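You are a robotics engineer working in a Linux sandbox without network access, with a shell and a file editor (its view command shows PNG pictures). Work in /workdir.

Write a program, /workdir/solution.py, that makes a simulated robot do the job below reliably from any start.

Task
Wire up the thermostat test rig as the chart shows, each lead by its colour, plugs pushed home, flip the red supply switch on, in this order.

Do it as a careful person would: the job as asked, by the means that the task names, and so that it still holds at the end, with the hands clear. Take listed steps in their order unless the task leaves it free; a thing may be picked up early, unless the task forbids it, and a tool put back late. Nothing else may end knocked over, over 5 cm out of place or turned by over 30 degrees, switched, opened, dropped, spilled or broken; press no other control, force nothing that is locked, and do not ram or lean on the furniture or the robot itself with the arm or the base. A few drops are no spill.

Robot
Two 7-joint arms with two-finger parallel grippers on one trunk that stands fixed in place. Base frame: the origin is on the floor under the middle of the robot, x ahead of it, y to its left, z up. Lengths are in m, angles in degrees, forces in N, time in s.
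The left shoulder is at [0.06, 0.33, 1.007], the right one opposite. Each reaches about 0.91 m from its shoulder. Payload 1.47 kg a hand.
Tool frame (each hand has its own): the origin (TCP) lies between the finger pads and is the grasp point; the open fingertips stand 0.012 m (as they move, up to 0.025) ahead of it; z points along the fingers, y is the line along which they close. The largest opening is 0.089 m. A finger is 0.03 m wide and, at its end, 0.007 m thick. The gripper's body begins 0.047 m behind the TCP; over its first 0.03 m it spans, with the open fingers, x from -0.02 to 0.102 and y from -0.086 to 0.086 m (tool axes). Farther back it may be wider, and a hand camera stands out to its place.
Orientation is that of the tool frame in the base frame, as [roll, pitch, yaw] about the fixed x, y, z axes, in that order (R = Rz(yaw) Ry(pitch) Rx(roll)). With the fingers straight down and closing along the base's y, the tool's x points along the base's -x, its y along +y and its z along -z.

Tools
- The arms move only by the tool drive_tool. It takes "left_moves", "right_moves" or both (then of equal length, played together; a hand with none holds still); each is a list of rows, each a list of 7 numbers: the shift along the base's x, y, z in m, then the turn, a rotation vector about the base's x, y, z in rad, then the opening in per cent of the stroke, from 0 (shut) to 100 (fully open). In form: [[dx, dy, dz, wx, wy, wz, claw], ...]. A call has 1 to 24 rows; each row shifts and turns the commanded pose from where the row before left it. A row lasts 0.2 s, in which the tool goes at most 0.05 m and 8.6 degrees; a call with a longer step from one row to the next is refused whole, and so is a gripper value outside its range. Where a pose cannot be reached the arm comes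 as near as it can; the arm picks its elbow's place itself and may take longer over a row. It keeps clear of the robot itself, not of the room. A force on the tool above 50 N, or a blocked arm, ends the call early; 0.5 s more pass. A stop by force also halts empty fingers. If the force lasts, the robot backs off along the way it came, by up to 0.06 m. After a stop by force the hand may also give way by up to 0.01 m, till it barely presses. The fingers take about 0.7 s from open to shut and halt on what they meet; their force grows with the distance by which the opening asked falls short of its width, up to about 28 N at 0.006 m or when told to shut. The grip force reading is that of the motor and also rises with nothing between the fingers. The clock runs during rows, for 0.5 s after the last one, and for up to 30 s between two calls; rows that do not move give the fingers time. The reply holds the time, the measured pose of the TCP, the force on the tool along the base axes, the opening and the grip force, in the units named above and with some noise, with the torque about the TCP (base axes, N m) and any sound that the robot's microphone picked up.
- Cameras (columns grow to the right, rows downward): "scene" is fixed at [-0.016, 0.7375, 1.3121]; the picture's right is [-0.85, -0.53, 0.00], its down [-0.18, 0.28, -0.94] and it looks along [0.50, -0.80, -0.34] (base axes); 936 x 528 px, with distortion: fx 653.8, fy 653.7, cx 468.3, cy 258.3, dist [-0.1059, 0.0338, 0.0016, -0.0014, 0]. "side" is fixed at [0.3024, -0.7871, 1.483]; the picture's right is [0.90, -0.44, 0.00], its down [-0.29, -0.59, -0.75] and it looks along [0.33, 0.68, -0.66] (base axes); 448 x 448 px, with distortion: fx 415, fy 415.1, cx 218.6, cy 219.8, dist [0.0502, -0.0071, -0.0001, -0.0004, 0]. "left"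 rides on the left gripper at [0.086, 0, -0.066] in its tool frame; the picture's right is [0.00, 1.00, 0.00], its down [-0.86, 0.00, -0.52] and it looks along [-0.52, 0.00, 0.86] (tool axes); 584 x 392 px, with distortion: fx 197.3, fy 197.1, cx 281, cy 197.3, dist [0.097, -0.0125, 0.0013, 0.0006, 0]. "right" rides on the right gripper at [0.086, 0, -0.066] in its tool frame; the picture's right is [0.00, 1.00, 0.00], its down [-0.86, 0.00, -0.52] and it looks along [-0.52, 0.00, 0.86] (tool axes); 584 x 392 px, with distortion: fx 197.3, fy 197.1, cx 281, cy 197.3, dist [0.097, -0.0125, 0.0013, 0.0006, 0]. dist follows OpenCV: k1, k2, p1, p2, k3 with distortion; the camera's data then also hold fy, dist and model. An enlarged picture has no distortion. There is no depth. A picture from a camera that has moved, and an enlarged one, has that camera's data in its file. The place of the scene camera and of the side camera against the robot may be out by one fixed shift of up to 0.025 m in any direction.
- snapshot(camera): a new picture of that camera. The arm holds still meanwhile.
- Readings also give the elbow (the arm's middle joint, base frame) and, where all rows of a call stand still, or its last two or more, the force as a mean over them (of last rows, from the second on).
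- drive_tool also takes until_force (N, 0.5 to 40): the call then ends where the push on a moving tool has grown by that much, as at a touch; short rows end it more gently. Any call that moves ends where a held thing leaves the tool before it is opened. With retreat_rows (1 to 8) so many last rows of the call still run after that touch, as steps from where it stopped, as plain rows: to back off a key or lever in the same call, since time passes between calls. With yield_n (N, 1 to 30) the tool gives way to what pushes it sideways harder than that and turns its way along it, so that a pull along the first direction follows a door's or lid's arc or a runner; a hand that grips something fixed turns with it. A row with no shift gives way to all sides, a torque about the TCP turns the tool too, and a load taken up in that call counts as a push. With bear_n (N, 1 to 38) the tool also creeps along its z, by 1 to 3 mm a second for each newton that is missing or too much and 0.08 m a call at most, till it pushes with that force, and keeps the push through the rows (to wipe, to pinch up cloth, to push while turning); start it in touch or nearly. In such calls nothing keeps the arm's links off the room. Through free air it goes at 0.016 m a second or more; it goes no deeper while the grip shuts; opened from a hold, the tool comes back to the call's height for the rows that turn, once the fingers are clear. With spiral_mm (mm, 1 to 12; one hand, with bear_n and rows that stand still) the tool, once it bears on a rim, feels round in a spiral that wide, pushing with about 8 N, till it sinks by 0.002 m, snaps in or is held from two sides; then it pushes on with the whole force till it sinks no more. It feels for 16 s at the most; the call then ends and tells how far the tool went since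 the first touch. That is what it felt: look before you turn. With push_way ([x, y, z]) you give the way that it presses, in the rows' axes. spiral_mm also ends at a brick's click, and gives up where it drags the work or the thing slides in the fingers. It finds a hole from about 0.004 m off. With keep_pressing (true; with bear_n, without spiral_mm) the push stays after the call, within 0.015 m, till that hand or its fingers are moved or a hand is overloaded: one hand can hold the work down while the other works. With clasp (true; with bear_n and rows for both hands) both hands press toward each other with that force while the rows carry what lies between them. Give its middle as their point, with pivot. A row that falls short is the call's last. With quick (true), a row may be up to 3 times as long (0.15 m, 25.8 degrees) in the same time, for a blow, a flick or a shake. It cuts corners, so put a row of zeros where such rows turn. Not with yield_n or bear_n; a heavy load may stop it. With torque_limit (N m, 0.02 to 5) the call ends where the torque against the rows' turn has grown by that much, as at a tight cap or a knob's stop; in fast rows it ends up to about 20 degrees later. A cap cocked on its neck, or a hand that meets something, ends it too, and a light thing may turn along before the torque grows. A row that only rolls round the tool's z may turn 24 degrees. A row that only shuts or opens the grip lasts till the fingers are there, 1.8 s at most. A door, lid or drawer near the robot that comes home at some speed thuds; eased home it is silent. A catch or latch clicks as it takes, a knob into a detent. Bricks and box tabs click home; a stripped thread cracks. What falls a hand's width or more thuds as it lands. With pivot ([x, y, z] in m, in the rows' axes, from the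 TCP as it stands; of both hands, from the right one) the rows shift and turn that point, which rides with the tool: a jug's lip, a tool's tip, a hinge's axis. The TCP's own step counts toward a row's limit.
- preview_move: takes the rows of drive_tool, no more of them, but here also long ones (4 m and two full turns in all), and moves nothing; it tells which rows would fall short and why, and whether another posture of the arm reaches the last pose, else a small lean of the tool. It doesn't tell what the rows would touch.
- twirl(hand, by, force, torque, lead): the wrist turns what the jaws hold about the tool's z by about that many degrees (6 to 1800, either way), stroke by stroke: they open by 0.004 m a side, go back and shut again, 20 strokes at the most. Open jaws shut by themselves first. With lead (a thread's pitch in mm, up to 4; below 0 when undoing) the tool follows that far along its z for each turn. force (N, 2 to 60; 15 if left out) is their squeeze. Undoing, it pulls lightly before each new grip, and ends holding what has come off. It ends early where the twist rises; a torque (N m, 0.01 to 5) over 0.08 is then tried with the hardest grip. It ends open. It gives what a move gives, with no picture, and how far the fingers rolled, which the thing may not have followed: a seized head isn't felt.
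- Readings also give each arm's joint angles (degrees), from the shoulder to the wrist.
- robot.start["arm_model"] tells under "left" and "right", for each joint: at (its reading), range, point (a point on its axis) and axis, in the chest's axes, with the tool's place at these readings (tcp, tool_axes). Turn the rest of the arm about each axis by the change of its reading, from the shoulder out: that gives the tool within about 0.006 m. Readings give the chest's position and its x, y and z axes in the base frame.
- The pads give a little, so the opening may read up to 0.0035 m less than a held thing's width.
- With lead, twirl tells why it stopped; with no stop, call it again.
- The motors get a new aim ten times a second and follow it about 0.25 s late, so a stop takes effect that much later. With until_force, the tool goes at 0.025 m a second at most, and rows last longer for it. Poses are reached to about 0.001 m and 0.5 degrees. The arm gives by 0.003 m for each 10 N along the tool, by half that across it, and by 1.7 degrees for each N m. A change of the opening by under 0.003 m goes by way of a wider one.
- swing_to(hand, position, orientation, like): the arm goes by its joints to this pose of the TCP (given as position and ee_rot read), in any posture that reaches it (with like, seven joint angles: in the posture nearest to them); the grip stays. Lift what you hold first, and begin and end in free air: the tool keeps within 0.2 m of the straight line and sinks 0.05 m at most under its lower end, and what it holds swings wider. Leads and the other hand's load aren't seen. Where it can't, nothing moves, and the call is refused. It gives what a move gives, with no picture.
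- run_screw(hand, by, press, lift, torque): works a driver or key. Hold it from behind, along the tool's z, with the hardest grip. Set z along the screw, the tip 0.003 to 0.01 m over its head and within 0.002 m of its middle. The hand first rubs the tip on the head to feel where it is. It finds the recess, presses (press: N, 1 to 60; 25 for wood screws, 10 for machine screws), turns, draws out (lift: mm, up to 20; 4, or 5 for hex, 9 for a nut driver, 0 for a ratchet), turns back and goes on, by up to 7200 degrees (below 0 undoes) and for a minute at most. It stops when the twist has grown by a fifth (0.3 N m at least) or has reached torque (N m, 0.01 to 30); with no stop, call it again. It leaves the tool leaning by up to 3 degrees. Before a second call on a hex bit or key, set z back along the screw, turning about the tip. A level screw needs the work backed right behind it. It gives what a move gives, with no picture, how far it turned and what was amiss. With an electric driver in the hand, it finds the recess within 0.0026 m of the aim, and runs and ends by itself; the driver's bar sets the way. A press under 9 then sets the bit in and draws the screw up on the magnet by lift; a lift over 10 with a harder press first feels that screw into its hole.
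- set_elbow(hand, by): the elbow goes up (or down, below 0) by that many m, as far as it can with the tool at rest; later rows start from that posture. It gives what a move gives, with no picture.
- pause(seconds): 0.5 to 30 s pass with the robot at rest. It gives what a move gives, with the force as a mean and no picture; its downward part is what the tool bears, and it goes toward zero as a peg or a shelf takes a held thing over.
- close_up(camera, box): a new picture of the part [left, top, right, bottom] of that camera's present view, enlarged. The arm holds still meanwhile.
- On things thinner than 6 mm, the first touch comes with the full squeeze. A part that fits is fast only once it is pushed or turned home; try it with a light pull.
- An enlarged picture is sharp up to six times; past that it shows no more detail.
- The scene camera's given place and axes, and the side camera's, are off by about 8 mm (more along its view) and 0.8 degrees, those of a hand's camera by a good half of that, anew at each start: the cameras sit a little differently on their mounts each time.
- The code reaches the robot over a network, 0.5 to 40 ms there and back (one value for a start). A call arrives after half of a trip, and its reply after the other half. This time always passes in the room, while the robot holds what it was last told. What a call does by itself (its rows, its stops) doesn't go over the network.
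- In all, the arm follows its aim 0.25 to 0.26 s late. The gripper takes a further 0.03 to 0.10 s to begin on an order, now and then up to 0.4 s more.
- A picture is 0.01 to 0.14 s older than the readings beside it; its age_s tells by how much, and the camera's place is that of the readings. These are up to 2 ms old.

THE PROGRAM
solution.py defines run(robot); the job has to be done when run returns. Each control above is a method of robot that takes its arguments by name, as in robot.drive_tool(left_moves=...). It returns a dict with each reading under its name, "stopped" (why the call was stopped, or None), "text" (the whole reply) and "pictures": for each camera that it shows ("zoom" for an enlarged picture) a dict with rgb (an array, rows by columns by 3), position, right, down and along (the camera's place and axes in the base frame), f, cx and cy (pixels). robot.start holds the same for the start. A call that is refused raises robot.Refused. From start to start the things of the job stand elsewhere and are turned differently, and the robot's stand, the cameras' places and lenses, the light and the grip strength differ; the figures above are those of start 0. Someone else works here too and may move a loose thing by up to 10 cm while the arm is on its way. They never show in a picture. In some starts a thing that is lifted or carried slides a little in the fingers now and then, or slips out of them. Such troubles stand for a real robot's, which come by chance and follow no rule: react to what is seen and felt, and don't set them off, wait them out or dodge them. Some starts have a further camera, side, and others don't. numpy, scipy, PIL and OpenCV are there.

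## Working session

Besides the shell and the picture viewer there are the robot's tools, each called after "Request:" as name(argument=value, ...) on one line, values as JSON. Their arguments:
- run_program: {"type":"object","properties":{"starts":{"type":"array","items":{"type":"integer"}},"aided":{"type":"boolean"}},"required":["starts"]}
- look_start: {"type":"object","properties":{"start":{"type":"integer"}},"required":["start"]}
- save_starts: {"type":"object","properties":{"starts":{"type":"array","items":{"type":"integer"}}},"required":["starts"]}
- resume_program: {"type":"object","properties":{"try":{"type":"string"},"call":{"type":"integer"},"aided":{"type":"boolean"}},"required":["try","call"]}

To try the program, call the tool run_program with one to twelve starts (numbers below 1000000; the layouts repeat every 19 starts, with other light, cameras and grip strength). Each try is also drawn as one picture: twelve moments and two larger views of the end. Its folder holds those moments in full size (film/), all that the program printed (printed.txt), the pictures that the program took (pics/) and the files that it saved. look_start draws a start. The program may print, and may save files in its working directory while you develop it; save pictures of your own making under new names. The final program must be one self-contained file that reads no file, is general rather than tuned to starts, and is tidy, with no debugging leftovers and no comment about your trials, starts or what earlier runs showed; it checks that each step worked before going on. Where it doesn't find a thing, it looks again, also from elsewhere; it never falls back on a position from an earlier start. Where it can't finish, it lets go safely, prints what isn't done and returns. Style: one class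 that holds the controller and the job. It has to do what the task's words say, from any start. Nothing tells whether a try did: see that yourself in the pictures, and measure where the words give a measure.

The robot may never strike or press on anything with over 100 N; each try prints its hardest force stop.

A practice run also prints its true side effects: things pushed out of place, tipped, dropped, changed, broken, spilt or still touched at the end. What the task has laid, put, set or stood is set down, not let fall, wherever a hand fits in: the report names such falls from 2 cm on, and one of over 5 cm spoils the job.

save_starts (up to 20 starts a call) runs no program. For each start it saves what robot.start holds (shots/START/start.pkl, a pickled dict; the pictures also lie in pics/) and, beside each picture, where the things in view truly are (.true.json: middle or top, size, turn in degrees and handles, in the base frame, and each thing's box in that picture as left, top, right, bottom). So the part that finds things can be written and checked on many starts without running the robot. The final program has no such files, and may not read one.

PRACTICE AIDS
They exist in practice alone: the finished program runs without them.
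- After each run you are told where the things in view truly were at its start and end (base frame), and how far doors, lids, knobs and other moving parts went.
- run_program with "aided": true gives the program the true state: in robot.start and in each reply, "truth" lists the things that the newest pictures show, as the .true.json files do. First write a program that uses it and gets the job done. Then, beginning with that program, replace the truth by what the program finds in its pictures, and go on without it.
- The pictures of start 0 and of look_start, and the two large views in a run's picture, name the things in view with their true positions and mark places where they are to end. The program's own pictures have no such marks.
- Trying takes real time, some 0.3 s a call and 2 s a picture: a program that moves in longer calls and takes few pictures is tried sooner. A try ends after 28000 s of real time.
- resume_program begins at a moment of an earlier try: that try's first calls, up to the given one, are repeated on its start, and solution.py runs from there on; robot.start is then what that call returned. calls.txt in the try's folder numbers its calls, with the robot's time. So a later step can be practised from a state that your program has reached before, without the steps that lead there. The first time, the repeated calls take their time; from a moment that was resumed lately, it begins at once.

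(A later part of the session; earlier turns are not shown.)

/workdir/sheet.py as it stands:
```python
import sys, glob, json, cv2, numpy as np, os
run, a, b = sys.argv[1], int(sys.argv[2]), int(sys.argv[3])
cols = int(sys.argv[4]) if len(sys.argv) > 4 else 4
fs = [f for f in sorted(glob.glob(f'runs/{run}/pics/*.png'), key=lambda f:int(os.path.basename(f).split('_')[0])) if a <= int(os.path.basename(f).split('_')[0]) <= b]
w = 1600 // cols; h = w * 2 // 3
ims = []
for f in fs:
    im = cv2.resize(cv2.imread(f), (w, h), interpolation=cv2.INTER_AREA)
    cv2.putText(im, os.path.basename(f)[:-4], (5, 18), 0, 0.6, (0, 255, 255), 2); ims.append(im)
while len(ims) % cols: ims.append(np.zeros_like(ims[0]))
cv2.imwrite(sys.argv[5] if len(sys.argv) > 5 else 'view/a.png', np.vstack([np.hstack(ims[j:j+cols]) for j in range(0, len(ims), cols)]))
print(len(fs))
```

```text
truly, at the start (base frame, m): red lead middle [0.517, -0.114, 0.743]; red plug middle [0.513, 0.106, 0.746], turned 99.0 degrees; red plug middle [0.521, -0.334, 0.746], turned 115.0 degrees; white lead middle [0.39, -0.102, 0.743]; white plug middle [0.397, 0.121, 0.746], turned 102.0 degrees; white plug middle [0.382, -0.324, 0.746], turned 94.0 degrees; orange lead middle [0.487, -0.1, 0.744]; orange plug middle [0.485, 0.119, 0.746], turned 68.0 degrees; orange plug middle [0.467, -0.319, 0.746], turned 130.0 degrees; blue lead middle [0.58, -0.057, 0.743]; blue plug middle [0.583, 0.163, 0.746], turned 115.0 degrees; blue plug middle [0.577, -0.277, 0.746], turned 113.0 degrees; green lead middle [0.474, -0.188, 0.743]; green plug middle [0.452, 0.029, 0.746], turned 118.0 degrees; green plug middle [0.506, -0.404, 0.746], turned 120.0 degrees; red supply switch middle [0.659, 0.128, 0.825], turned to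 -12.0 degrees (shut -12.0, open 12.0)
truly, at the end (base frame, m): red lead middle [0.506, 0.057, 0.76]; red plug middle [0.615, 0.128, 0.786], turned -170.0 degrees; red plug middle [0.615, -0.029, 0.786], turned -12.0 degrees; white lead middle [0.501, -0.009, 0.763]; white plug middle [0.617, 0.037, 0.786], turned -174.0 degrees; white plug middle [0.617, -0.062, 0.786], turned -140.0 degrees; orange lead middle [0.504, -0.158, 0.761]; orange plug middle [0.615, -0.095, 0.786], turned -166.0 degrees; orange plug middle [0.615, -0.232, 0.786], turned 13.0 degrees; blue lead middle [0.509, -0.215, 0.762]; blue plug middle [0.615, -0.128, 0.786], turned -176.0 degrees; blue plug middle [0.615, -0.315, 0.787], turned -180.0 degrees; green lead middle [0.514, -0.271, 0.765]; green plug middle [0.615, -0.161, 0.786], turned -105.0 degrees; green plug middle [0.615, -0.392, 0.786], turned 58.0 degrees; red supply switch middle [0.661, 0.128, 0.825], turned to 12.0 degrees (shut -12.0, open 12.0)
truly, parts that move: red supply switch turns from -12 (shut) to 12 (open) degrees: -12 at the start, -12 to 12 on the way, 12 at the end
[  58.4 s] chart: red joins 12 V SUPPLY and thermostat POWER
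[  58.4 s] chart: white joins PROBE and thermostat PROBE
[  58.4 s] chart: orange joins thermostat HEAT and HEATER
[  58.4 s] chart: blue joins thermostat COOL and FAN
[  58.4 s] chart: green joins thermostat ALARM and ALARM
[  66.2 s] taking the green plug for thermostat ALARM with the left hand
[ 110.8 s] the green plug is home in thermostat ALARM
[ 114.5 s] taking the blue plug for thermostat COOL with the left hand
[ 130.0 s] laying the blue plug down for a new grip
[ 162.1 s] taking the blue plug for thermostat COOL with the right hand
[ 195.1 s] the blue plug is home in thermostat COOL
[ 205.4 s] drawing the blue lead into the open with the right hand
[ 244.2 s] taking the orange plug for thermostat HEAT with the left hand
[ 287.4 s] the orange plug is home in thermostat HEAT
[ 298.1 s] drawing the orange lead into the open with the left hand
[ 337.9 s] taking the orange plug for HEATER with the right hand
[ 379.7 s] the orange plug is home in HEATER
[ 384.2 s] taking the blue plug for FAN with the right hand
[ 427.8 s] the blue plug is home in FAN
[ 435.4 s] taking the green plug for ALARM with the right hand
[ 472.0 s] the green plug is home in ALARM
[ 479.3 s] taking the red plug for 12 V SUPPLY with the left hand
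[ 518.6 s] the red plug is home in 12 V SUPPLY
[ 530.5 s] drawing the red lead into the open with the left hand
[ 573.6 s] taking the red plug for thermostat POWER with the right hand
[ 612.4 s] the red plug is home in thermostat POWER
[ 618.9 s] taking the white plug for PROBE with the left hand
[ 661.9 s] the white plug is home in PROBE
[ 668.8 s] taking the white plug for thermostat PROBE with the right hand
[ 713.6 s] the white plug is home in thermostat PROBE
[ 772.4 s] the supply is switched on

start 316: the program ran to its end; ended at 730 s after 516 calls; force stops 0; side effects: none; picture: runs/039_start316/film.png
truly, at the start (base frame, m): red lead middle [0.526, -0.109, 0.743]; red plug middle [0.521, 0.111, 0.746], turned 96.0 degrees; red plug middle [0.529, -0.33, 0.746], turned 114.0 degrees; white lead middle [0.389, -0.075, 0.743]; white plug middle [0.383, 0.147, 0.746], turned 105.0 degrees; white plug middle [0.394, -0.298, 0.746], turned 97.0 degrees; orange lead middle [0.51, -0.187, 0.743]; orange plug middle [0.503, 0.033, 0.746], turned 127.0 degrees; orange plug middle [0.515, -0.407, 0.746], turned 112.0 degrees; blue lead middle [0.577, -0.095, 0.743]; blue plug middle [0.589, 0.125, 0.746], turned 113.0 degrees; blue plug middle [0.564, -0.315, 0.746], turned 111.0 degrees; green lead middle [0.432, -0.141, 0.743]; green plug middle [0.44, 0.079, 0.746], turned 107.0 degrees; green plug middle [0.424, -0.361, 0.746], turned 96.0 degrees; red supply switch middle [0.659, 0.128, 0.825], turned to -12.0 degrees (shut -12.0, open 12.0)
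truly, at the end (base frame, m): red lead middle [0.506, 0.056, 0.761]; red plug middle [0.615, 0.128, 0.786], turned 143.0 degrees; red plug middle [0.615, -0.029, 0.786], turned -11.0 degrees; white lead middle [0.501, -0.009, 0.762]; white plug middle [0.617, 0.037, 0.786], turned -142.0 degrees; white plug middle [0.617, -0.062, 0.785], turned -11.0 degrees; orange lead middle [0.503, -0.16, 0.762]; orange plug middle [0.615, -0.095, 0.786], turned -164.0 degrees; orange plug middle [0.615, -0.232, 0.785], turned -12.0 degrees; blue lead middle [0.507, -0.222, 0.761]; blue plug middle [0.615, -0.128, 0.785], turned -174.0 degrees; blue plug middle [0.615, -0.315, 0.785], turned 6.0 degrees; green lead middle [0.513, -0.278, 0.766]; green plug middle [0.615, -0.161, 0.786], turned -58.0 degrees; green plug middle [0.615, -0.392, 0.786], turned 21.0 degrees; red supply switch middle [0.661, 0.128, 0.825], turned to 12.0 degrees (shut -12.0, open 12.0)
truly, parts that move: red supply switch turns from -12 (shut) to 12 (open) degrees: -12 at the start, -12 to 12 on the way, 12 at the end
[  58.9 s] chart: red joins 12 V SUPPLY and thermostat POWER
[  58.9 s] chart: white joins PROBE and thermostat PROBE
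[  58.9 s] chart: orange joins thermostat HEAT and HEATER
[  58.9 s] chart: blue joins thermostat COOL and FAN
[  58.9 s] chart: green joins thermostat ALARM and ALARM
[  64.7 s] taking the green plug for thermostat ALARM with the left hand
[ 109.3 s] the green plug is home in thermostat ALARM
[ 112.9 s] taking the blue plug for thermostat COOL with the left hand
[ 129.5 s] laying the blue plug down for a new grip
[ 160.4 s] taking the blue plug for thermostat COOL with the right hand
[ 194.0 s] the blue plug is home in thermostat COOL
[ 200.7 s] taking the orange plug for thermostat HEAT with the left hand
[ 240.0 s] the orange plug is home in thermostat HEAT
[ 247.9 s] taking the orange plug for HEATER with the right hand
[ 290.4 s] the orange plug is home in HEATER
[ 295.0 s] taking the blue plug for FAN with the right hand
[ 312.4 s] laying the blue plug down for a new grip
[ 337.6 s] taking the blue plug for FAN with the right hand
[ 371.1 s] the blue plug is home in FAN
[ 379.0 s] taking the green plug for ALARM with the right hand
[ 419.9 s] the green plug is home in ALARM
[ 428.1 s] taking the red plug for 12 V SUPPLY with the left hand
[ 467.1 s] the red plug is home in 12 V SUPPLY
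[ 478.2 s] drawing the red lead into the open with the left hand
[ 521.5 s] taking the red plug for thermostat POWER with the right hand
[ 559.3 s] the red plug is home in thermostat POWER
[ 566.8 s] taking the white plug for PROBE with the left hand
[ 611.5 s] the white plug is home in PROBE
[ 619.2 s] taking the white plug for thermostat PROBE with the right hand
[ 669.2 s] the white plug is home in thermostat PROBE
[ 726.5 s] the supply is switched on

start 317: the program ran to its end; ended at 700 s after 499 calls; force stops 0; side effects: none; picture: runs/039_start317/film.png
truly, at the start (base frame, m): red lead middle [0.586, -0.105, 0.743]; red plug middle [0.583, 0.115, 0.746], turned 96.0 degrees; red plug middle [0.588, -0.326, 0.746], turned 114.0 degrees; white lead middle [0.457, -0.061, 0.743]; white plug middle [0.445, 0.161, 0.746], turned 107.0 degrees; white plug middle [0.469, -0.283, 0.746], turned 99.0 degrees; orange lead middle [0.524, -0.06, 0.743]; orange plug middle [0.51, 0.16, 0.746], turned 129.0 degrees; orange plug middle [0.536, -0.28, 0.746], turned 114.0 degrees; blue lead middle [0.631, -0.097, 0.743]; blue plug middle [0.624, 0.123, 0.746], turned 117.0 degrees; blue plug middle [0.637, -0.318, 0.746], turned 116.0 degrees; green lead middle [0.502, -0.127, 0.743]; green plug middle [0.496, 0.093, 0.746], turned 111.0 degrees; green plug middle [0.506, -0.347, 0.746], turned 100.0 degrees; red supply switch middle [0.709, 0.128, 0.825], turned to -12.0 degrees (shut -12.0, open 12.0)
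truly, at the end (base frame, m): red lead middle [0.561, 0.066, 0.76]; red plug middle [0.665, 0.128, 0.786], turned 121.0 degrees; red plug middle [0.665, -0.029, 0.786], turned 35.0 degrees; white lead middle [0.551, -0.009, 0.763]; white plug middle [0.667, 0.037, 0.786], turned -118.0 degrees; white plug middle [0.667, -0.062, 0.786], turned -151.0 degrees; orange lead middle [0.555, -0.157, 0.761]; orange plug middle [0.665, -0.095, 0.785], turned 173.0 degrees; orange plug middle [0.665, -0.232, 0.785], turned 11.0 degrees; blue lead middle [0.558, -0.221, 0.763]; blue plug middle [0.665, -0.128, 0.786], turned -98.0 degrees; blue plug middle [0.665, -0.315, 0.787], turned -155.0 degrees; green lead middle [0.563, -0.277, 0.765]; green plug middle [0.665, -0.161, 0.786], turned -98.0 degrees; green plug middle [0.665, -0.392, 0.786], turned 67.0 degrees; red supply switch middle [0.711, 0.128, 0.825], turned to 12.0 degrees (shut -12.0, open 12.0)
truly, parts that move: red supply switch turns from -12 (shut) to 12 (open) degrees: -12 at the start, -12 to 12 on the way, 12 at the end
[  56.3 s] chart: red joins 12 V SUPPLY and thermostat POWER
[  56.3 s] chart: white joins PROBE and thermostat PROBE
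[  56.3 s] chart: orange joins thermostat HEAT and HEATER
[  56.3 s] chart: blue joins thermostat COOL and FAN
[  56.3 s] chart: green joins thermostat ALARM and ALARM
[  63.0 s] taking the green plug for thermostat ALARM with the left hand
[ 108.9 s] the green plug is home in thermostat ALARM
[ 112.7 s] taking the blue plug for thermostat COOL with the left hand
[ 155.6 s] the blue plug is home in thermostat COOL
[ 163.9 s] drawing the blue lead into the open with the right hand
[ 205.5 s] taking the orange plug for thermostat HEAT with the left hand
[ 248.7 s] the orange plug is home in thermostat HEAT
[ 254.6 s] taking the orange plug for HEATER with the right hand
[ 294.3 s] the orange plug is home in HEATER
[ 298.6 s] taking the blue plug for FAN with the right hand
[ 337.1 s] the blue plug is home in FAN
[ 343.3 s] taking the green plug for ALARM with the right hand
[ 381.4 s] the green plug is home in ALARM
[ 400.2 s] taking the red plug for 12 V SUPPLY with the left hand
[ 438.9 s] the red plug is home in 12 V SUPPLY
[ 450.0 s] drawing the red lead into the open with the left hand
[ 496.1 s] taking the red plug for thermostat POWER with the right hand
[ 533.3 s] the red plug is home in thermostat POWER
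[ 550.2 s] taking the white plug for PROBE with the left hand
[ 591.3 s] the white plug is home in PROBE
[ 598.5 s] taking the white plug for thermostat PROBE with the right hand
[ 642.9 s] the white plug is home in thermostat PROBE
[ 697.5 s] the supply is switched on

start 318: the program ran to its end; ended at 1108 s after 762 calls; force stops 0; side effects: none; picture: runs/039_start318/film.png
truly, at the start (base frame, m): red lead middle [0.58, -0.211, 0.745]; red plug middle [0.549, 0.003, 0.746], turned 120.0 degrees; red plug middle [0.587, -0.43, 0.746], turned -176.0 degrees; white lead middle [0.437, -0.213, 0.743]; white plug middle [0.439, 0.009, 0.746], turned 103.0 degrees; white plug middle [0.434, -0.436, 0.746], turned 95.0 degrees; orange lead middle [0.586, -0.12, 0.743]; orange plug middle [0.616, 0.09, 0.746], turned 43.0 degrees; orange plug middle [0.545, -0.332, 0.746], turned 168.0 degrees; blue lead middle [0.624, -0.127, 0.744]; blue plug middle [0.573, 0.084, 0.746], turned 140.0 degrees; blue plug middle [0.633, -0.346, 0.746], turned 126.0 degrees; green lead middle [0.492, -0.118, 0.743]; green plug middle [0.5, 0.101, 0.746], turned 107.0 degrees; green plug middle [0.482, -0.339, 0.746], turned 96.0 degrees; red supply switch middle [0.709, 0.078, 0.825], turned to -12.0 degrees (shut -12.0, open 12.0)
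truly, at the end (base frame, m): red lead middle [0.56, 0.02, 0.765]; red plug middle [0.665, 0.078, 0.786], turned -175.0 degrees; red plug middle [0.665, -0.079, 0.786], turned 90.0 degrees; white lead middle [0.551, -0.06, 0.763]; white plug middle [0.667, -0.013, 0.786], turned -158.0 degrees; white plug middle [0.667, -0.112, 0.786], turned 4.0 degrees; orange lead middle [0.584, -0.159, 0.76]; orange plug middle [0.665, -0.144, 0.785], turned -125.0 degrees; orange plug middle [0.665, -0.281, 0.786], turned -49.0 degrees; blue lead middle [0.559, -0.262, 0.762]; blue plug middle [0.665, -0.178, 0.786], turned -80.0 degrees; blue plug middle [0.665, -0.365, 0.786], turned 70.0 degrees; green lead middle [0.563, -0.327, 0.764]; green plug middle [0.665, -0.211, 0.786], turned 22.0 degrees; green plug middle [0.665, -0.442, 0.786], turned -21.0 degrees; red supply switch middle [0.711, 0.078, 0.825], turned to 12.0 degrees (shut -12.0, open 12.0)
truly, parts that move: red supply switch turns from -12 (shut) to 12 (open) degrees: -12 at the start, -12 to 12 on the way, 12 at the end
[  60.0 s] chart: red joins 12 V SUPPLY and thermostat POWER
[  60.0 s] chart: white joins PROBE and thermostat PROBE
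[  60.0 s] chart: orange joins thermostat HEAT and HEATER
[  60.0 s] chart: blue joins thermostat COOL and FAN
[  60.0 s] chart: green joins thermostat ALARM and ALARM
[  73.3 s] taking the green plug for thermostat ALARM with the right hand
[ 123.9 s] the green plug is home in thermostat ALARM
[ 139.9 s] taking the blue plug for thermostat COOL with the right hand
[ 182.3 s] the blue plug is home in thermostat COOL
[ 198.7 s] drawing the blue lead into the open with the right hand
[ 238.5 s] taking the orange plug for thermostat HEAT with the left hand
[ 281.5 s] the orange plug is home in thermostat HEAT
[ 288.6 s] taking the orange plug for HEATER with the right hand
[ 326.9 s] the orange plug is home in HEATER
[ 331.1 s] drawing the blue lead into the open with the right hand
[ 370.7 s] taking the blue plug for FAN with the right hand
[ 384.8 s] something lies under the fingers
[ 404.1 s] drawing the blue lead into the open with the right hand
[ 440.6 s] taking the blue plug for FAN with the right hand
[ 453.9 s] something lies under the fingers
[ 460.0 s] drawing the blue lead into the open with the right hand
[ 495.1 s] taking the blue plug for FAN with the right hand
[ 532.7 s] the blue plug is home in FAN
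[ 538.6 s] taking the green plug for ALARM with the right hand
[ 578.7 s] the green plug is home in ALARM
[ 587.8 s] taking the red plug for 12 V SUPPLY with the left hand
[ 630.1 s] the red plug is home in 12 V SUPPLY
[ 641.0 s] drawing the red lead into the open with the left hand
[ 657.7 s] the lead is caught
[ 681.8 s] drawing the red lead into the open with the left hand
[ 701.1 s] the lead is caught
[ 723.6 s] drawing the red lead into the open with the left hand
[ 775.6 s] drawing the red lead into the open with the left hand
[ 818.2 s] taking the red plug for thermostat POWER with the right hand
[ 833.3 s] laying the red plug down for a new grip
[ 853.4 s] taking the red plug for thermostat POWER with the right hand
[ 885.9 s] the red plug is home in thermostat POWER
[ 892.8 s] taking the white plug for PROBE with the left hand
[ 937.0 s] the white plug is home in PROBE
[ 943.6 s] taking the white plug for thermostat PROBE with the right hand
[ 992.7 s] the white plug is home in thermostat PROBE
[1026.2 s] pressing the plug in HEATER home
[1105.6 s] the supply is switched on

start 322: the program ran to its end; ended at 756 s after 547 calls; force stops 0; side effects: none; picture: runs/039_start322/film.png
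truly, at the start (base frame, m): red lead middle [0.522, -0.07, 0.743]; red plug middle [0.526, 0.15, 0.747], turned 90.0 degrees; red plug middle [0.516, -0.29, 0.746], turned 32.0 degrees; white lead middle [0.401, -0.003, 0.743]; white plug middle [0.406, 0.219, 0.746], turned 102.0 degrees; white plug middle [0.396, -0.226, 0.746], turned 94.0 degrees; orange lead middle [0.516, 0.027, 0.743]; orange plug middle [0.542, 0.246, 0.746], turned 119.0 degrees; orange plug middle [0.489, -0.191, 0.746], turned 74.0 degrees; blue lead middle [0.585, 0.02, 0.743]; blue plug middle [0.593, 0.24, 0.746], turned 113.0 degrees; blue plug middle [0.576, -0.2, 0.746], turned 112.0 degrees; green lead middle [0.451, -0.031, 0.743]; green plug middle [0.452, 0.189, 0.746], turned 109.0 degrees; green plug middle [0.449, -0.252, 0.746], turned 98.0 degrees; red supply switch middle [0.659, 0.228, 0.825], turned to -12.0 degrees (shut -12.0, open 12.0)
truly, at the end (base frame, m): red lead middle [0.516, 0.171, 0.763]; red plug middle [0.615, 0.228, 0.785], turned 178.0 degrees; red plug middle [0.615, 0.071, 0.786], turned -90.0 degrees; white lead middle [0.501, 0.091, 0.763]; white plug middle [0.617, 0.137, 0.786], turned -156.0 degrees; white plug middle [0.617, 0.038, 0.786], turned -87.0 degrees; orange lead middle [0.513, -0.033, 0.761]; orange plug middle [0.615, 0.006, 0.786], turned -154.0 degrees; orange plug middle [0.615, -0.131, 0.786], turned 29.0 degrees; blue lead middle [0.507, -0.12, 0.762]; blue plug middle [0.615, -0.028, 0.786], turned 127.0 degrees; blue plug middle [0.615, -0.215, 0.785], turned -6.0 degrees; green lead middle [0.513, -0.178, 0.765]; green plug middle [0.615, -0.061, 0.786], turned -142.0 degrees; green plug middle [0.615, -0.292, 0.786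], turned 175.0 degrees; red supply switch middle [0.661, 0.228, 0.825], turned to 12.0 degrees (shut -12.0, open 12.0)
truly, parts that move: red supply switch turns from -12 (shut) to 12 (open) degrees: -12 at the start, -12 to 12 on the way, 12 at the end
[  61.2 s] chart: red joins 12 V SUPPLY and thermostat POWER
[  61.2 s] chart: white joins PROBE and thermostat PROBE
[  61.2 s] chart: orange joins thermostat HEAT and HEATER
[  61.2 s] chart: blue joins thermostat COOL and FAN
[  61.2 s] chart: green joins thermostat ALARM and ALARM
[  67.4 s] taking the green plug for thermostat ALARM with the left hand
[ 116.0 s] the green plug is home in thermostat ALARM
[ 119.8 s] taking the blue plug for thermostat COOL with the left hand
[ 135.1 s] laying the blue plug down for a new grip
[ 165.4 s] taking the blue plug for thermostat COOL with the right hand
[ 197.6 s] the blue plug is home in thermostat COOL
[ 206.4 s] taking the blue plug for FAN with the right hand
[ 220.0 s] laying the blue plug down for a new grip
[ 243.8 s] taking the orange plug for thermostat HEAT with the left hand
[ 285.8 s] the orange plug is home in thermostat HEAT
[ 292.9 s] taking the orange plug for HEATER with the right hand
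[ 334.5 s] the orange plug is home in HEATER
[ 338.9 s] taking the blue plug for FAN with the right hand
[ 373.8 s] the blue plug is home in FAN
[ 377.8 s] taking the green plug for ALARM with the right hand
[ 414.8 s] the green plug is home in ALARM
[ 421.6 s] taking the red plug for 12 V SUPPLY with the left hand
[ 461.9 s] the red plug is home in 12 V SUPPLY
[ 472.4 s] drawing the red lead into the open with the left hand
[ 521.7 s] drawing the red lead into the open with the left hand
[ 556.0 s] taking the red plug for thermostat POWER with the right hand
[ 594.3 s] the red plug is home in thermostat POWER
[ 600.2 s] taking the white plug for PROBE with the left hand
[ 643.5 s] the white plug is home in PROBE
[ 650.1 s] taking the white plug for thermostat PROBE with the right hand
[ 698.6 s] the white plug is home in thermostat PROBE
[ 753.7 s] the supply is switched on

start 323: the program ran to its end; ended at 1006 s after 709 calls; force stops 0; side effects: none; picture: runs/039_start323/film.png
truly, at the start (base frame, m): red lead middle [0.625, -0.165, 0.743]; red plug middle [0.634, 0.055, 0.746], turned 93.0 degrees; red plug middle [0.616, -0.386, 0.746], turned 111.0 degrees; white lead middle [0.491, -0.255, 0.743]; white plug middle [0.489, -0.033, 0.746], turned 104.0 degrees; white plug middle [0.491, -0.477, 0.746], turned 96.0 degrees; orange lead middle [0.585, -0.162, 0.743]; orange plug middle [0.596, 0.058, 0.746], turned 123.0 degrees; orange plug middle [0.573, -0.382, 0.746], turned 107.0 degrees; blue lead middle [0.676, -0.241, 0.743]; blue plug middle [0.67, -0.021, 0.746], turned 117.0 degrees; blue plug middle [0.682, -0.461, 0.746], turned 116.0 degrees; green lead middle [0.643, -0.237, 0.743]; green plug middle [0.641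, -0.017, 0.746], turned 110.0 degrees; green plug middle [0.644, -0.457, 0.746], turned 99.0 degrees; red supply switch middle [0.759, 0.028, 0.825], turned to -12.0 degrees (shut -12.0, open 12.0)
truly, at the end (base frame, m): red lead middle [0.611, -0.037, 0.759]; red plug middle [0.715, 0.028, 0.786], turned -162.0 degrees; red plug middle [0.715, -0.129, 0.786], turned -25.0 degrees; white lead middle [0.601, -0.108, 0.763]; white plug middle [0.717, -0.063, 0.786], turned -179.0 degrees; white plug middle [0.717, -0.162, 0.786], turned 33.0 degrees; orange lead middle [0.61, -0.294, 0.765]; orange plug middle [0.715, -0.195, 0.786], turned 110.0 degrees; orange plug middle [0.715, -0.332, 0.785], turned -13.0 degrees; blue lead middle [0.611, -0.312, 0.767]; blue plug middle [0.715, -0.228, 0.786], turned -124.0 degrees; blue plug middle [0.715, -0.415, 0.786], turned -176.0 degrees; green lead middle [0.621, -0.349, 0.769]; green plug middle [0.715, -0.26, 0.786], turned -112.0 degrees; green plug middle [0.715, -0.491, 0.786], turned 168.0 degrees; red supply switch middle [0.761, 0.028, 0.825], turned to 12.0 degrees (shut -12.0, open 12.0)
truly, parts that move: red supply switch turns from -12 (shut) to 12 (open) degrees: -12 at the start, -12 to 12 on the way, 12 at the end
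[  58.9 s] chart: red joins 12 V SUPPLY and thermostat POWER
[  58.9 s] chart: white joins PROBE and thermostat PROBE
[  58.9 s] chart: orange joins thermostat HEAT and HEATER
[  58.9 s] chart: blue joins thermostat COOL and FAN
[  58.9 s] chart: green joins thermostat ALARM and ALARM
[  71.7 s] taking the green plug for thermostat ALARM with the right hand
[ 120.2 s] the green plug is home in thermostat ALARM
[ 138.1 s] taking the blue plug for thermostat COOL with the right hand
[ 182.9 s] the blue plug is home in thermostat COOL
[ 199.8 s] drawing the blue lead into the open with the right hand
[ 214.7 s] the fingers shut on 0.0 mm, which is not one cable
[ 229.7 s] sliding the blue plug away from the rig with the right hand
[ 264.2 s] taking the orange plug for thermostat HEAT with the right hand
[ 312.6 s] the orange plug is home in thermostat HEAT
[ 323.0 s] taking the orange plug for HEATER with the right hand
[ 362.9 s] the orange plug is home in HEATER
[ 367.1 s] drawing the blue lead into the open with the right hand
[ 413.7 s] drawing the blue lead into the open with the right hand
[ 458.3 s] drawing the blue lead into the open with the right hand
[ 499.8 s] drawing the blue lead into the open with the right hand
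[ 531.8 s] taking the blue plug for FAN with the right hand
[ 573.0 s] the blue plug is home in FAN
[ 578.7 s] taking the green plug for ALARM with the right hand
[ 622.1 s] the green plug is home in ALARM
[ 629.8 s] taking the red plug for 12 V SUPPLY with the left hand
[ 670.5 s] the red plug is home in 12 V SUPPLY
[ 681.9 s] drawing the red lead into the open with the right hand
[ 725.5 s] taking the red plug for thermostat POWER with the right hand
[ 765.4 s] the red plug is home in thermostat POWER
[ 773.5 s] taking the white plug for PROBE with the left hand
[ 809.8 s] the white plug is home in PROBE
[ 816.6 s] taking the white plug for thermostat PROBE with the right hand
[ 895.2 s] laying the white plug down for a new grip
[ 910.8 s] taking the white plug for thermostat PROBE with the right hand
[ 947.3 s] the white plug is home in thermostat PROBE
[1002.7 s] the supply is switched on

start 325: the program ran to its end; ended at 738 s after 533 calls; force stops 0; side effects: none; picture: runs/039_start325/film.png
truly, at the start (base frame, m): red lead middle [0.555, -0.218, 0.743]; red plug middle [0.553, -0.001, 0.747], turned 102.0 degrees; red plug middle [0.539, -0.437, 0.746], turned 100.0 degrees; white lead middle [0.449, -0.221, 0.743]; white plug middle [0.42, -0.005, 0.747], turned 113.0 degrees; white plug middle [0.446, -0.443, 0.746], turned 166.0 degrees; orange lead middle [0.562, -0.126, 0.744]; orange plug middle [0.563, 0.093, 0.746], turned 123.0 degrees; orange plug middle [0.571, -0.346, 0.746], turned 98.0 degrees; blue lead middle [0.627, -0.193, 0.743]; blue plug middle [0.624, 0.027, 0.746], turned 116.0 degrees; blue plug middle [0.629, -0.413, 0.746], turned 115.0 degrees; green lead middle [0.459, -0.108, 0.744]; green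 plug middle [0.445, 0.111, 0.746], turned 178.0 degrees; green plug middle [0.472, -0.327, 0.746], turned 4.0 degrees; red supply switch middle [0.709, 0.078, 0.825], turned to -12.0 degrees (shut -12.0, open 12.0)
truly, at the end (base frame, m): red lead middle [0.559, 0.013, 0.76]; red plug middle [0.665, 0.078, 0.786], turned 162.0 degrees; red plug middle [0.665, -0.079, 0.786], turned -46.0 degrees; white lead middle [0.552, -0.059, 0.762]; white plug middle [0.667, -0.013, 0.786], turned -175.0 degrees; white plug middle [0.667, -0.112, 0.786], turned 7.0 degrees; orange lead middle [0.555, -0.208, 0.759]; orange plug middle [0.665, -0.145, 0.785], turned -165.0 degrees; orange plug middle [0.665, -0.282, 0.786], turned -23.0 degrees; blue lead middle [0.563, -0.253, 0.764]; blue plug middle [0.664, -0.177, 0.786], turned -97.0 degrees; blue plug middle [0.665, -0.364, 0.785], turned 8.0 degrees; green lead middle [0.563, -0.328, 0.764]; green plug middle [0.665, -0.211, 0.786], turned -147.0 degrees; green plug middle [0.665, -0.442, 0.786], turned -79.0 degrees; red supply switch middle [0.711, 0.078, 0.825], turned to 12.0 degrees (shut -12.0, open 12.0)
truly, parts that move: red supply switch turns from -12 (shut) to 12 (open) degrees: -12 at the start, -12 to 12 on the way, 12 at the end
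[  58.8 s] chart: red joins 12 V SUPPLY and thermostat POWER
[  58.8 s] chart: white joins PROBE and thermostat PROBE
[  58.8 s] chart: orange joins thermostat HEAT and HEATER
[  58.8 s] chart: blue joins thermostat COOL and FAN
[  58.8 s] chart: green joins thermostat ALARM and ALARM
[  69.3 s] taking the green plug for thermostat ALARM with the right hand
[ 118.6 s] the green plug is home in thermostat ALARM
[ 134.0 s] taking the blue plug for thermostat COOL with the right hand
[ 179.1 s] the blue plug is home in thermostat COOL
[ 195.0 s] taking the blue plug for FAN with the right hand
[ 207.3 s] laying the blue plug down for a new grip
[ 231.1 s] taking the orange plug for thermostat HEAT with the left hand
[ 274.2 s] the orange plug is home in thermostat HEAT
[ 282.1 s] taking the orange plug for HEATER with the right hand
[ 321.3 s] the orange plug is home in HEATER
[ 325.6 s] taking the blue plug for FAN with the right hand
[ 357.1 s] the blue plug is home in FAN
[ 362.9 s] taking the green plug for ALARM with the right hand
[ 401.2 s] the green plug is home in ALARM
[ 408.2 s] taking the red plug for 12 V SUPPLY with the left hand
[ 448.5 s] the red plug is home in 12 V SUPPLY
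[ 457.5 s] drawing the red lead into the open with the left hand
[ 498.1 s] taking the red plug for thermostat POWER with the right hand
[ 535.8 s] the red plug is home in thermostat POWER
[ 542.8 s] taking the white plug for PROBE with the left hand
[ 587.7 s] the white plug is home in PROBE
[ 597.8 s] drawing the white lead into the open with the right hand
[ 619.1 s] the lead is caught
[ 638.4 s] taking the white plug for thermostat PROBE with the right hand
[ 681.8 s] the white plug is home in thermostat PROBE
[ 735.1 s] the supply is switched on

start 328: the program ran to its end; ended at 803 s after 575 calls; force stops 0; side effects: none; picture: runs/039_start328/film.png
truly, at the start (base frame, m): red lead middle [0.51, -0.099, 0.744]; red plug middle [0.546, 0.116, 0.746], turned 86.0 degrees; red plug middle [0.486, -0.314, 0.747], turned 99.0 degrees; white lead middle [0.355, -0.109, 0.744]; white plug middle [0.371, 0.112, 0.746], turned -2.0 degrees; white plug middle [0.361, -0.33, 0.746], turned 159.0 degrees; orange lead middle [0.364, -0.114, 0.743]; orange plug middle [0.33, 0.1, 0.746], turned 126.0 degrees; orange plug middle [0.41, -0.328, 0.746], turned 132.0 degrees; blue lead middle [0.459, -0.206, 0.743]; blue plug middle [0.385, -0.002, 0.746], turned 119.0 degrees; blue plug middle [0.487, -0.423, 0.746], turned 115.0 degrees; green lead middle [0.489, -0.129, 0.743]; green plug middle [0.442, 0.085, 0.746], turned 125.0 degrees; green plug middle [0.54, -0.344, 0.746], turned 74.0 degrees; red supply switch middle [0.609, 0.078, 0.825], turned to -12.0 degrees (shut -12.0, open 12.0)
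truly, at the end (base frame, m): red lead middle [0.465, 0.024, 0.761]; red plug middle [0.565, 0.078, 0.786], turned -150.0 degrees; red plug middle [0.565, -0.079, 0.785], turned 90.0 degrees; white lead middle [0.459, -0.069, 0.763]; white plug middle [0.567, -0.013, 0.786], turned -148.0 degrees; white plug middle [0.567, -0.112, 0.786], turned -19.0 degrees; orange lead middle [0.454, -0.204, 0.765]; orange plug middle [0.565, -0.145, 0.786], turned -170.0 degrees; orange plug middle [0.565, -0.282, 0.786], turned 169.0 degrees; blue lead middle [0.457, -0.273, 0.762]; blue plug middle [0.565, -0.178, 0.786], turned 26.0 degrees; blue plug middle [0.565, -0.365, 0.786], turned 4.0 degrees; green lead middle [0.472, -0.315, 0.762]; green plug middle [0.565, -0.211, 0.786], turned -132.0 degrees; green plug middle [0.565, -0.442, 0.786], turned -86.0 degrees; red supply switch middle [0.611, 0.078, 0.825], turned to 12.0 degrees (shut -12.0, open 12.0)
truly, parts that move: red supply switch turns from -12 (shut) to 12 (open) degrees: -12 at the start, -12 to 12 on the way, 12 at the end
[  65.2 s] chart: red joins 12 V SUPPLY and thermostat POWER
[  65.2 s] chart: white joins PROBE and thermostat PROBE
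[  65.2 s] chart: orange joins thermostat HEAT and HEATER
[  65.2 s] chart: blue joins thermostat COOL and FAN
[  65.2 s] chart: green joins thermostat ALARM and ALARM
[  72.8 s] taking the green plug for thermostat ALARM with the left hand
[ 118.4 s] the green plug is home in thermostat ALARM
[ 123.5 s] no hand reaches the green plug
[ 127.9 s] sliding the green plug away from the rig with the right hand
[ 156.8 s] taking the blue plug for thermostat COOL with the left hand
[ 202.5 s] the blue plug is home in thermostat COOL
[ 210.7 s] taking the green plug for ALARM with the right hand
[ 216.3 s] the green plug leaves the fingers too little room
[ 227.6 s] drawing the green lead into the open with the right hand
[ 270.3 s] taking the orange plug for thermostat HEAT with the left hand
[ 317.6 s] the orange plug is home in thermostat HEAT
[ 324.4 s] taking the orange plug for HEATER with the right hand
[ 362.2 s] the orange plug is home in HEATER
[ 366.1 s] taking the blue plug for FAN with the right hand
[ 402.9 s] the blue plug is home in FAN
[ 426.8 s] taking the green plug for ALARM with the right hand
[ 464.3 s] the green plug is home in ALARM
[ 472.6 s] taking the red plug for 12 V SUPPLY with the left hand
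[ 488.7 s] laying the red plug down for a new grip
[ 510.6 s] taking the red plug for 12 V SUPPLY with the left hand
[ 544.8 s] the red plug is home in 12 V SUPPLY
[ 555.8 s] drawing the red lead into the open with the left hand
[ 601.7 s] taking the red plug for thermostat POWER with the right hand
[ 636.8 s] the red plug is home in thermostat POWER
[ 644.9 s] taking the white plug for PROBE with the left hand
[ 690.4 s] the white plug is home in PROBE
[ 697.6 s] taking the white plug for thermostat PROBE with the right hand
[ 744.5 s] the white plug is home in thermostat PROBE
[ 800.6 s] the supply is switched on

start 340: the program ran to its end; ended at 769 s after 535 calls; force stops 0; side effects: none; picture: runs/039_start340/film.png
truly, at the start (base frame, m): red lead middle [0.529, -0.072, 0.743]; red plug middle [0.519, 0.148, 0.746], turned 98.0 degrees; red plug middle [0.537, -0.292, 0.746], turned 90.0 degrees; white lead middle [0.413, -0.062, 0.743]; white plug middle [0.408, 0.16, 0.746], turned 151.0 degrees; white plug middle [0.418, -0.285, 0.746], turned 92.0 degrees; orange lead middle [0.496, -0.118, 0.743]; orange plug middle [0.488, 0.102, 0.746], turned 128.0 degrees; orange plug middle [0.503, -0.339, 0.746], turned 112.0 degrees; blue lead middle [0.546, -0.143, 0.743]; blue plug middle [0.541, 0.077, 0.746], turned 116.0 degrees; blue plug middle [0.55, -0.364, 0.746], turned 117.0 degrees; green lead middle [0.423, -0.182, 0.743]; green plug middle [0.444, 0.037, 0.746], turned 45.0 degrees; green plug middle [0.4, -0.401, 0.746], turned 15.0 degrees; red supply switch middle [0.659, 0.128, 0.825], turned to -12.0 degrees (shut -12.0, open 12.0)
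truly, at the end (base frame, m): red lead middle [0.51, 0.063, 0.759]; red plug middle [0.615, 0.128, 0.786], turned -167.0 degrees; red plug middle [0.615, -0.029, 0.786], turned -23.0 degrees; white lead middle [0.523, 0.024, 0.765]; white plug middle [0.617, 0.037, 0.786], turned 138.0 degrees; white plug middle [0.618, -0.062, 0.786], turned -84.0 degrees; orange lead middle [0.504, -0.156, 0.762]; orange plug middle [0.615, -0.095, 0.786], turned 175.0 degrees; orange plug middle [0.615, -0.232, 0.786], turned 105.0 degrees; blue lead middle [0.508, -0.221, 0.761]; blue plug middle [0.615, -0.128, 0.786], turned 153.0 degrees; blue plug middle [0.615, -0.315, 0.786], turned 22.0 degrees; green lead middle [0.523, -0.246, 0.77]; green plug middle [0.615, -0.16, 0.786], turned 88.0 degrees; green plug middle [0.615, -0.391, 0.786], turned 66.0 degrees; red supply switch middle [0.661, 0.128, 0.825], turned to 12.0 degrees (shut -12.0, open 12.0)
truly, parts that move: red supply switch turns from -12 (shut) to 12 (open) degrees: -12 at the start, -12 to 12 on the way, 12 at the end
[  59.1 s] chart: red joins 12 V SUPPLY and thermostat POWER
[  59.1 s] chart: white joins PROBE and thermostat PROBE
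[  59.1 s] chart: orange joins thermostat HEAT and HEATER
[  59.1 s] chart: blue joins thermostat COOL and FAN
[  59.1 s] chart: green joins thermostat ALARM and ALARM
[  66.6 s] taking the green plug for thermostat ALARM with the left hand
[ 114.3 s] the green plug is home in thermostat ALARM
[ 118.7 s] taking the blue plug for thermostat COOL with the left hand
[ 162.1 s] the blue plug is home in thermostat COOL
[ 166.6 s] taking the orange plug for thermostat HEAT with the left hand
[ 207.6 s] the orange plug is home in thermostat HEAT
[ 215.5 s] taking the orange plug for HEATER with the right hand
[ 255.0 s] the orange plug is home in HEATER
[ 259.8 s] taking the blue plug for FAN with the right hand
[ 298.9 s] the blue plug is home in FAN
[ 307.1 s] taking the green plug for ALARM with the right hand
[ 346.4 s] the green plug is home in ALARM
[ 353.7 s] taking the red plug for 12 V SUPPLY with the left hand
[ 394.1 s] the red plug is home in 12 V SUPPLY
[ 404.6 s] drawing the red lead into the open with the left hand
[ 449.2 s] taking the red plug for thermostat POWER with the right hand
[ 489.8 s] the red plug is home in thermostat POWER
[ 496.6 s] taking the white plug for PROBE with the left hand
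[ 541.6 s] the white plug is home in PROBE
[ 553.6 s] drawing the white lead into the open with the left hand
[ 598.7 s] drawing the white lead into the open with the left hand
[ 638.5 s] taking the white plug for thermostat PROBE with the right hand
[ 707.8 s] the white plug is home in thermostat PROBE
[ 766.3 s] the supply is switched on
```

```bash
cd /workdir; n(){ ls runs/039_start$1/pics | grep png | tail -$2 | head -1 | cut -d_ -f1; }; python3 sheet.py 039_start325 $(n 325 12) 9999 4 view/b.png; python3 sheet.py 039_start323 $(n 323 29) $(n 323 12) 6 view/a1.png;  python3 sheet.py 039_start340 $(n 340 23) $(n 340 12) 6 view/a2.png; python3 -c "
import cv2,numpy as np
cv2.imwrite('view/a.png',np.vstack([cv2.imread('view/a1.png'),cv2.imread('view/a2.png')]))"
```

```text
12
18
12
```

View /workdir/view/b.png

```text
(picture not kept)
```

View /workdir/view/a.png

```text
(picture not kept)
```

Request:
save_starts(starts=[323,325])

```text
shots/323: start.pkl, pics/000_scene.true.json, pics/000_right.true.json, pics/000_left.true.json, pics/000_side.true.json
shots/325: start.pkl, pics/000_scene.true.json, pics/000_right.true.json, pics/000_left.true.json, pics/000_side.true.json
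```

```bash
cd /workdir; md5sum solution.py core.py core_v11.py; ls runs/039_start323/pics | wc -l; awk '$2>840 && $2<900 {printf "%s:%s%s ", $1, $2, ($4=="drive_tool"?"":substr($4,1,2))}' runs/039_start323/calls.txt; for n in 630 637 642 649; do cat runs/039_start323/pics/${n}_zoom.json; echo; done; python3 - <<'E'
import cv2,numpy as np
g=lambda n: (255*(cv2.resize(cv2.imread(f'/workdir/runs/039_start323/pics/{n}_zoom.png'),(800,537))/255.)**0.6).astype(np.uint8)
cv2.imwrite('/workdir/view/a.png',np.vstack([np.hstack([g(630),g(637)]),np.hstack([g(642),g(649)])]))
E
```

```text
ab1285655e98d29ff6462d8d61cf7555  solution.py
ab1285655e98d29ff6462d8d61cf7555  core.py
ab1285655e98d29ff6462d8d61cf7555  core_v11.py
246
561:842.6 562:847.9 563:848.8 564:849.7 565:850.4 566:851.3 567:852.1 568:853.3pa 569:853.3cl 570:854.3 571:855.0 572:855.9 573:856.6 574:860.3 575:861.5pa 576:861.5cl 577:863.2 578:864.1 579:864.8 580:866.0pa 581:866.0cl 582:867.0 583:867.7 584:869.2 585:869.9 586:873.5 587:874.7pa 588:874.7cl 589:876.2 590:877.1 591:877.8 592:879.0pa 593:879.0cl 594:880.0 595:880.8 596:882.2 597:884.5 598:885.8 599:886.5 600:887.2 601:887.9 602:888.6 603:889.9pa 604:889.9cl 605:891.0 606:891.7 607:893.9 608:895.2 609:895.2pr 610:898.3 {"position": [0.5824, -0.1633, 0.861], "right": [-0.0076, 1.0, 0.0026], "down": [0.7763, 0.0043, 0.6303], "along": [0.6303, 0.0069, -0.7763], "f": 896.6, "cx": 252.4, "cy": -45.3, "age_s": 0.031}
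{"position": [0.6086, -0.162, 0.8567], "right": [-0.0006, 1.0, -0.0052], "down": [0.7653, 0.0038, 0.6436], "along": [0.6436, -0.0036, -0.7653], "f": 896.1, "cx": 261.2, "cy": -18.9, "age_s": 0.019}
{"position": [0.5832, -0.1609, 0.8569], "right": [0.0043, 1.0, 0.0012], "down": [0.7689, -0.004, 0.6394], "along": [0.6395, -0.0018, -0.7689], "f": 896.1, "cx": 261.2, "cy": -56.0, "age_s": 0.024}
{"position": [0.6087, -0.1622, 0.857], "right": [-0.0006, 1.0, -0.0038], "down": [0.7658, 0.0029, 0.643], "along": [0.643, -0.0024, -0.7658], "f": 896.1, "cx": 261.2, "cy": -18.9, "age_s": 0.028}
```

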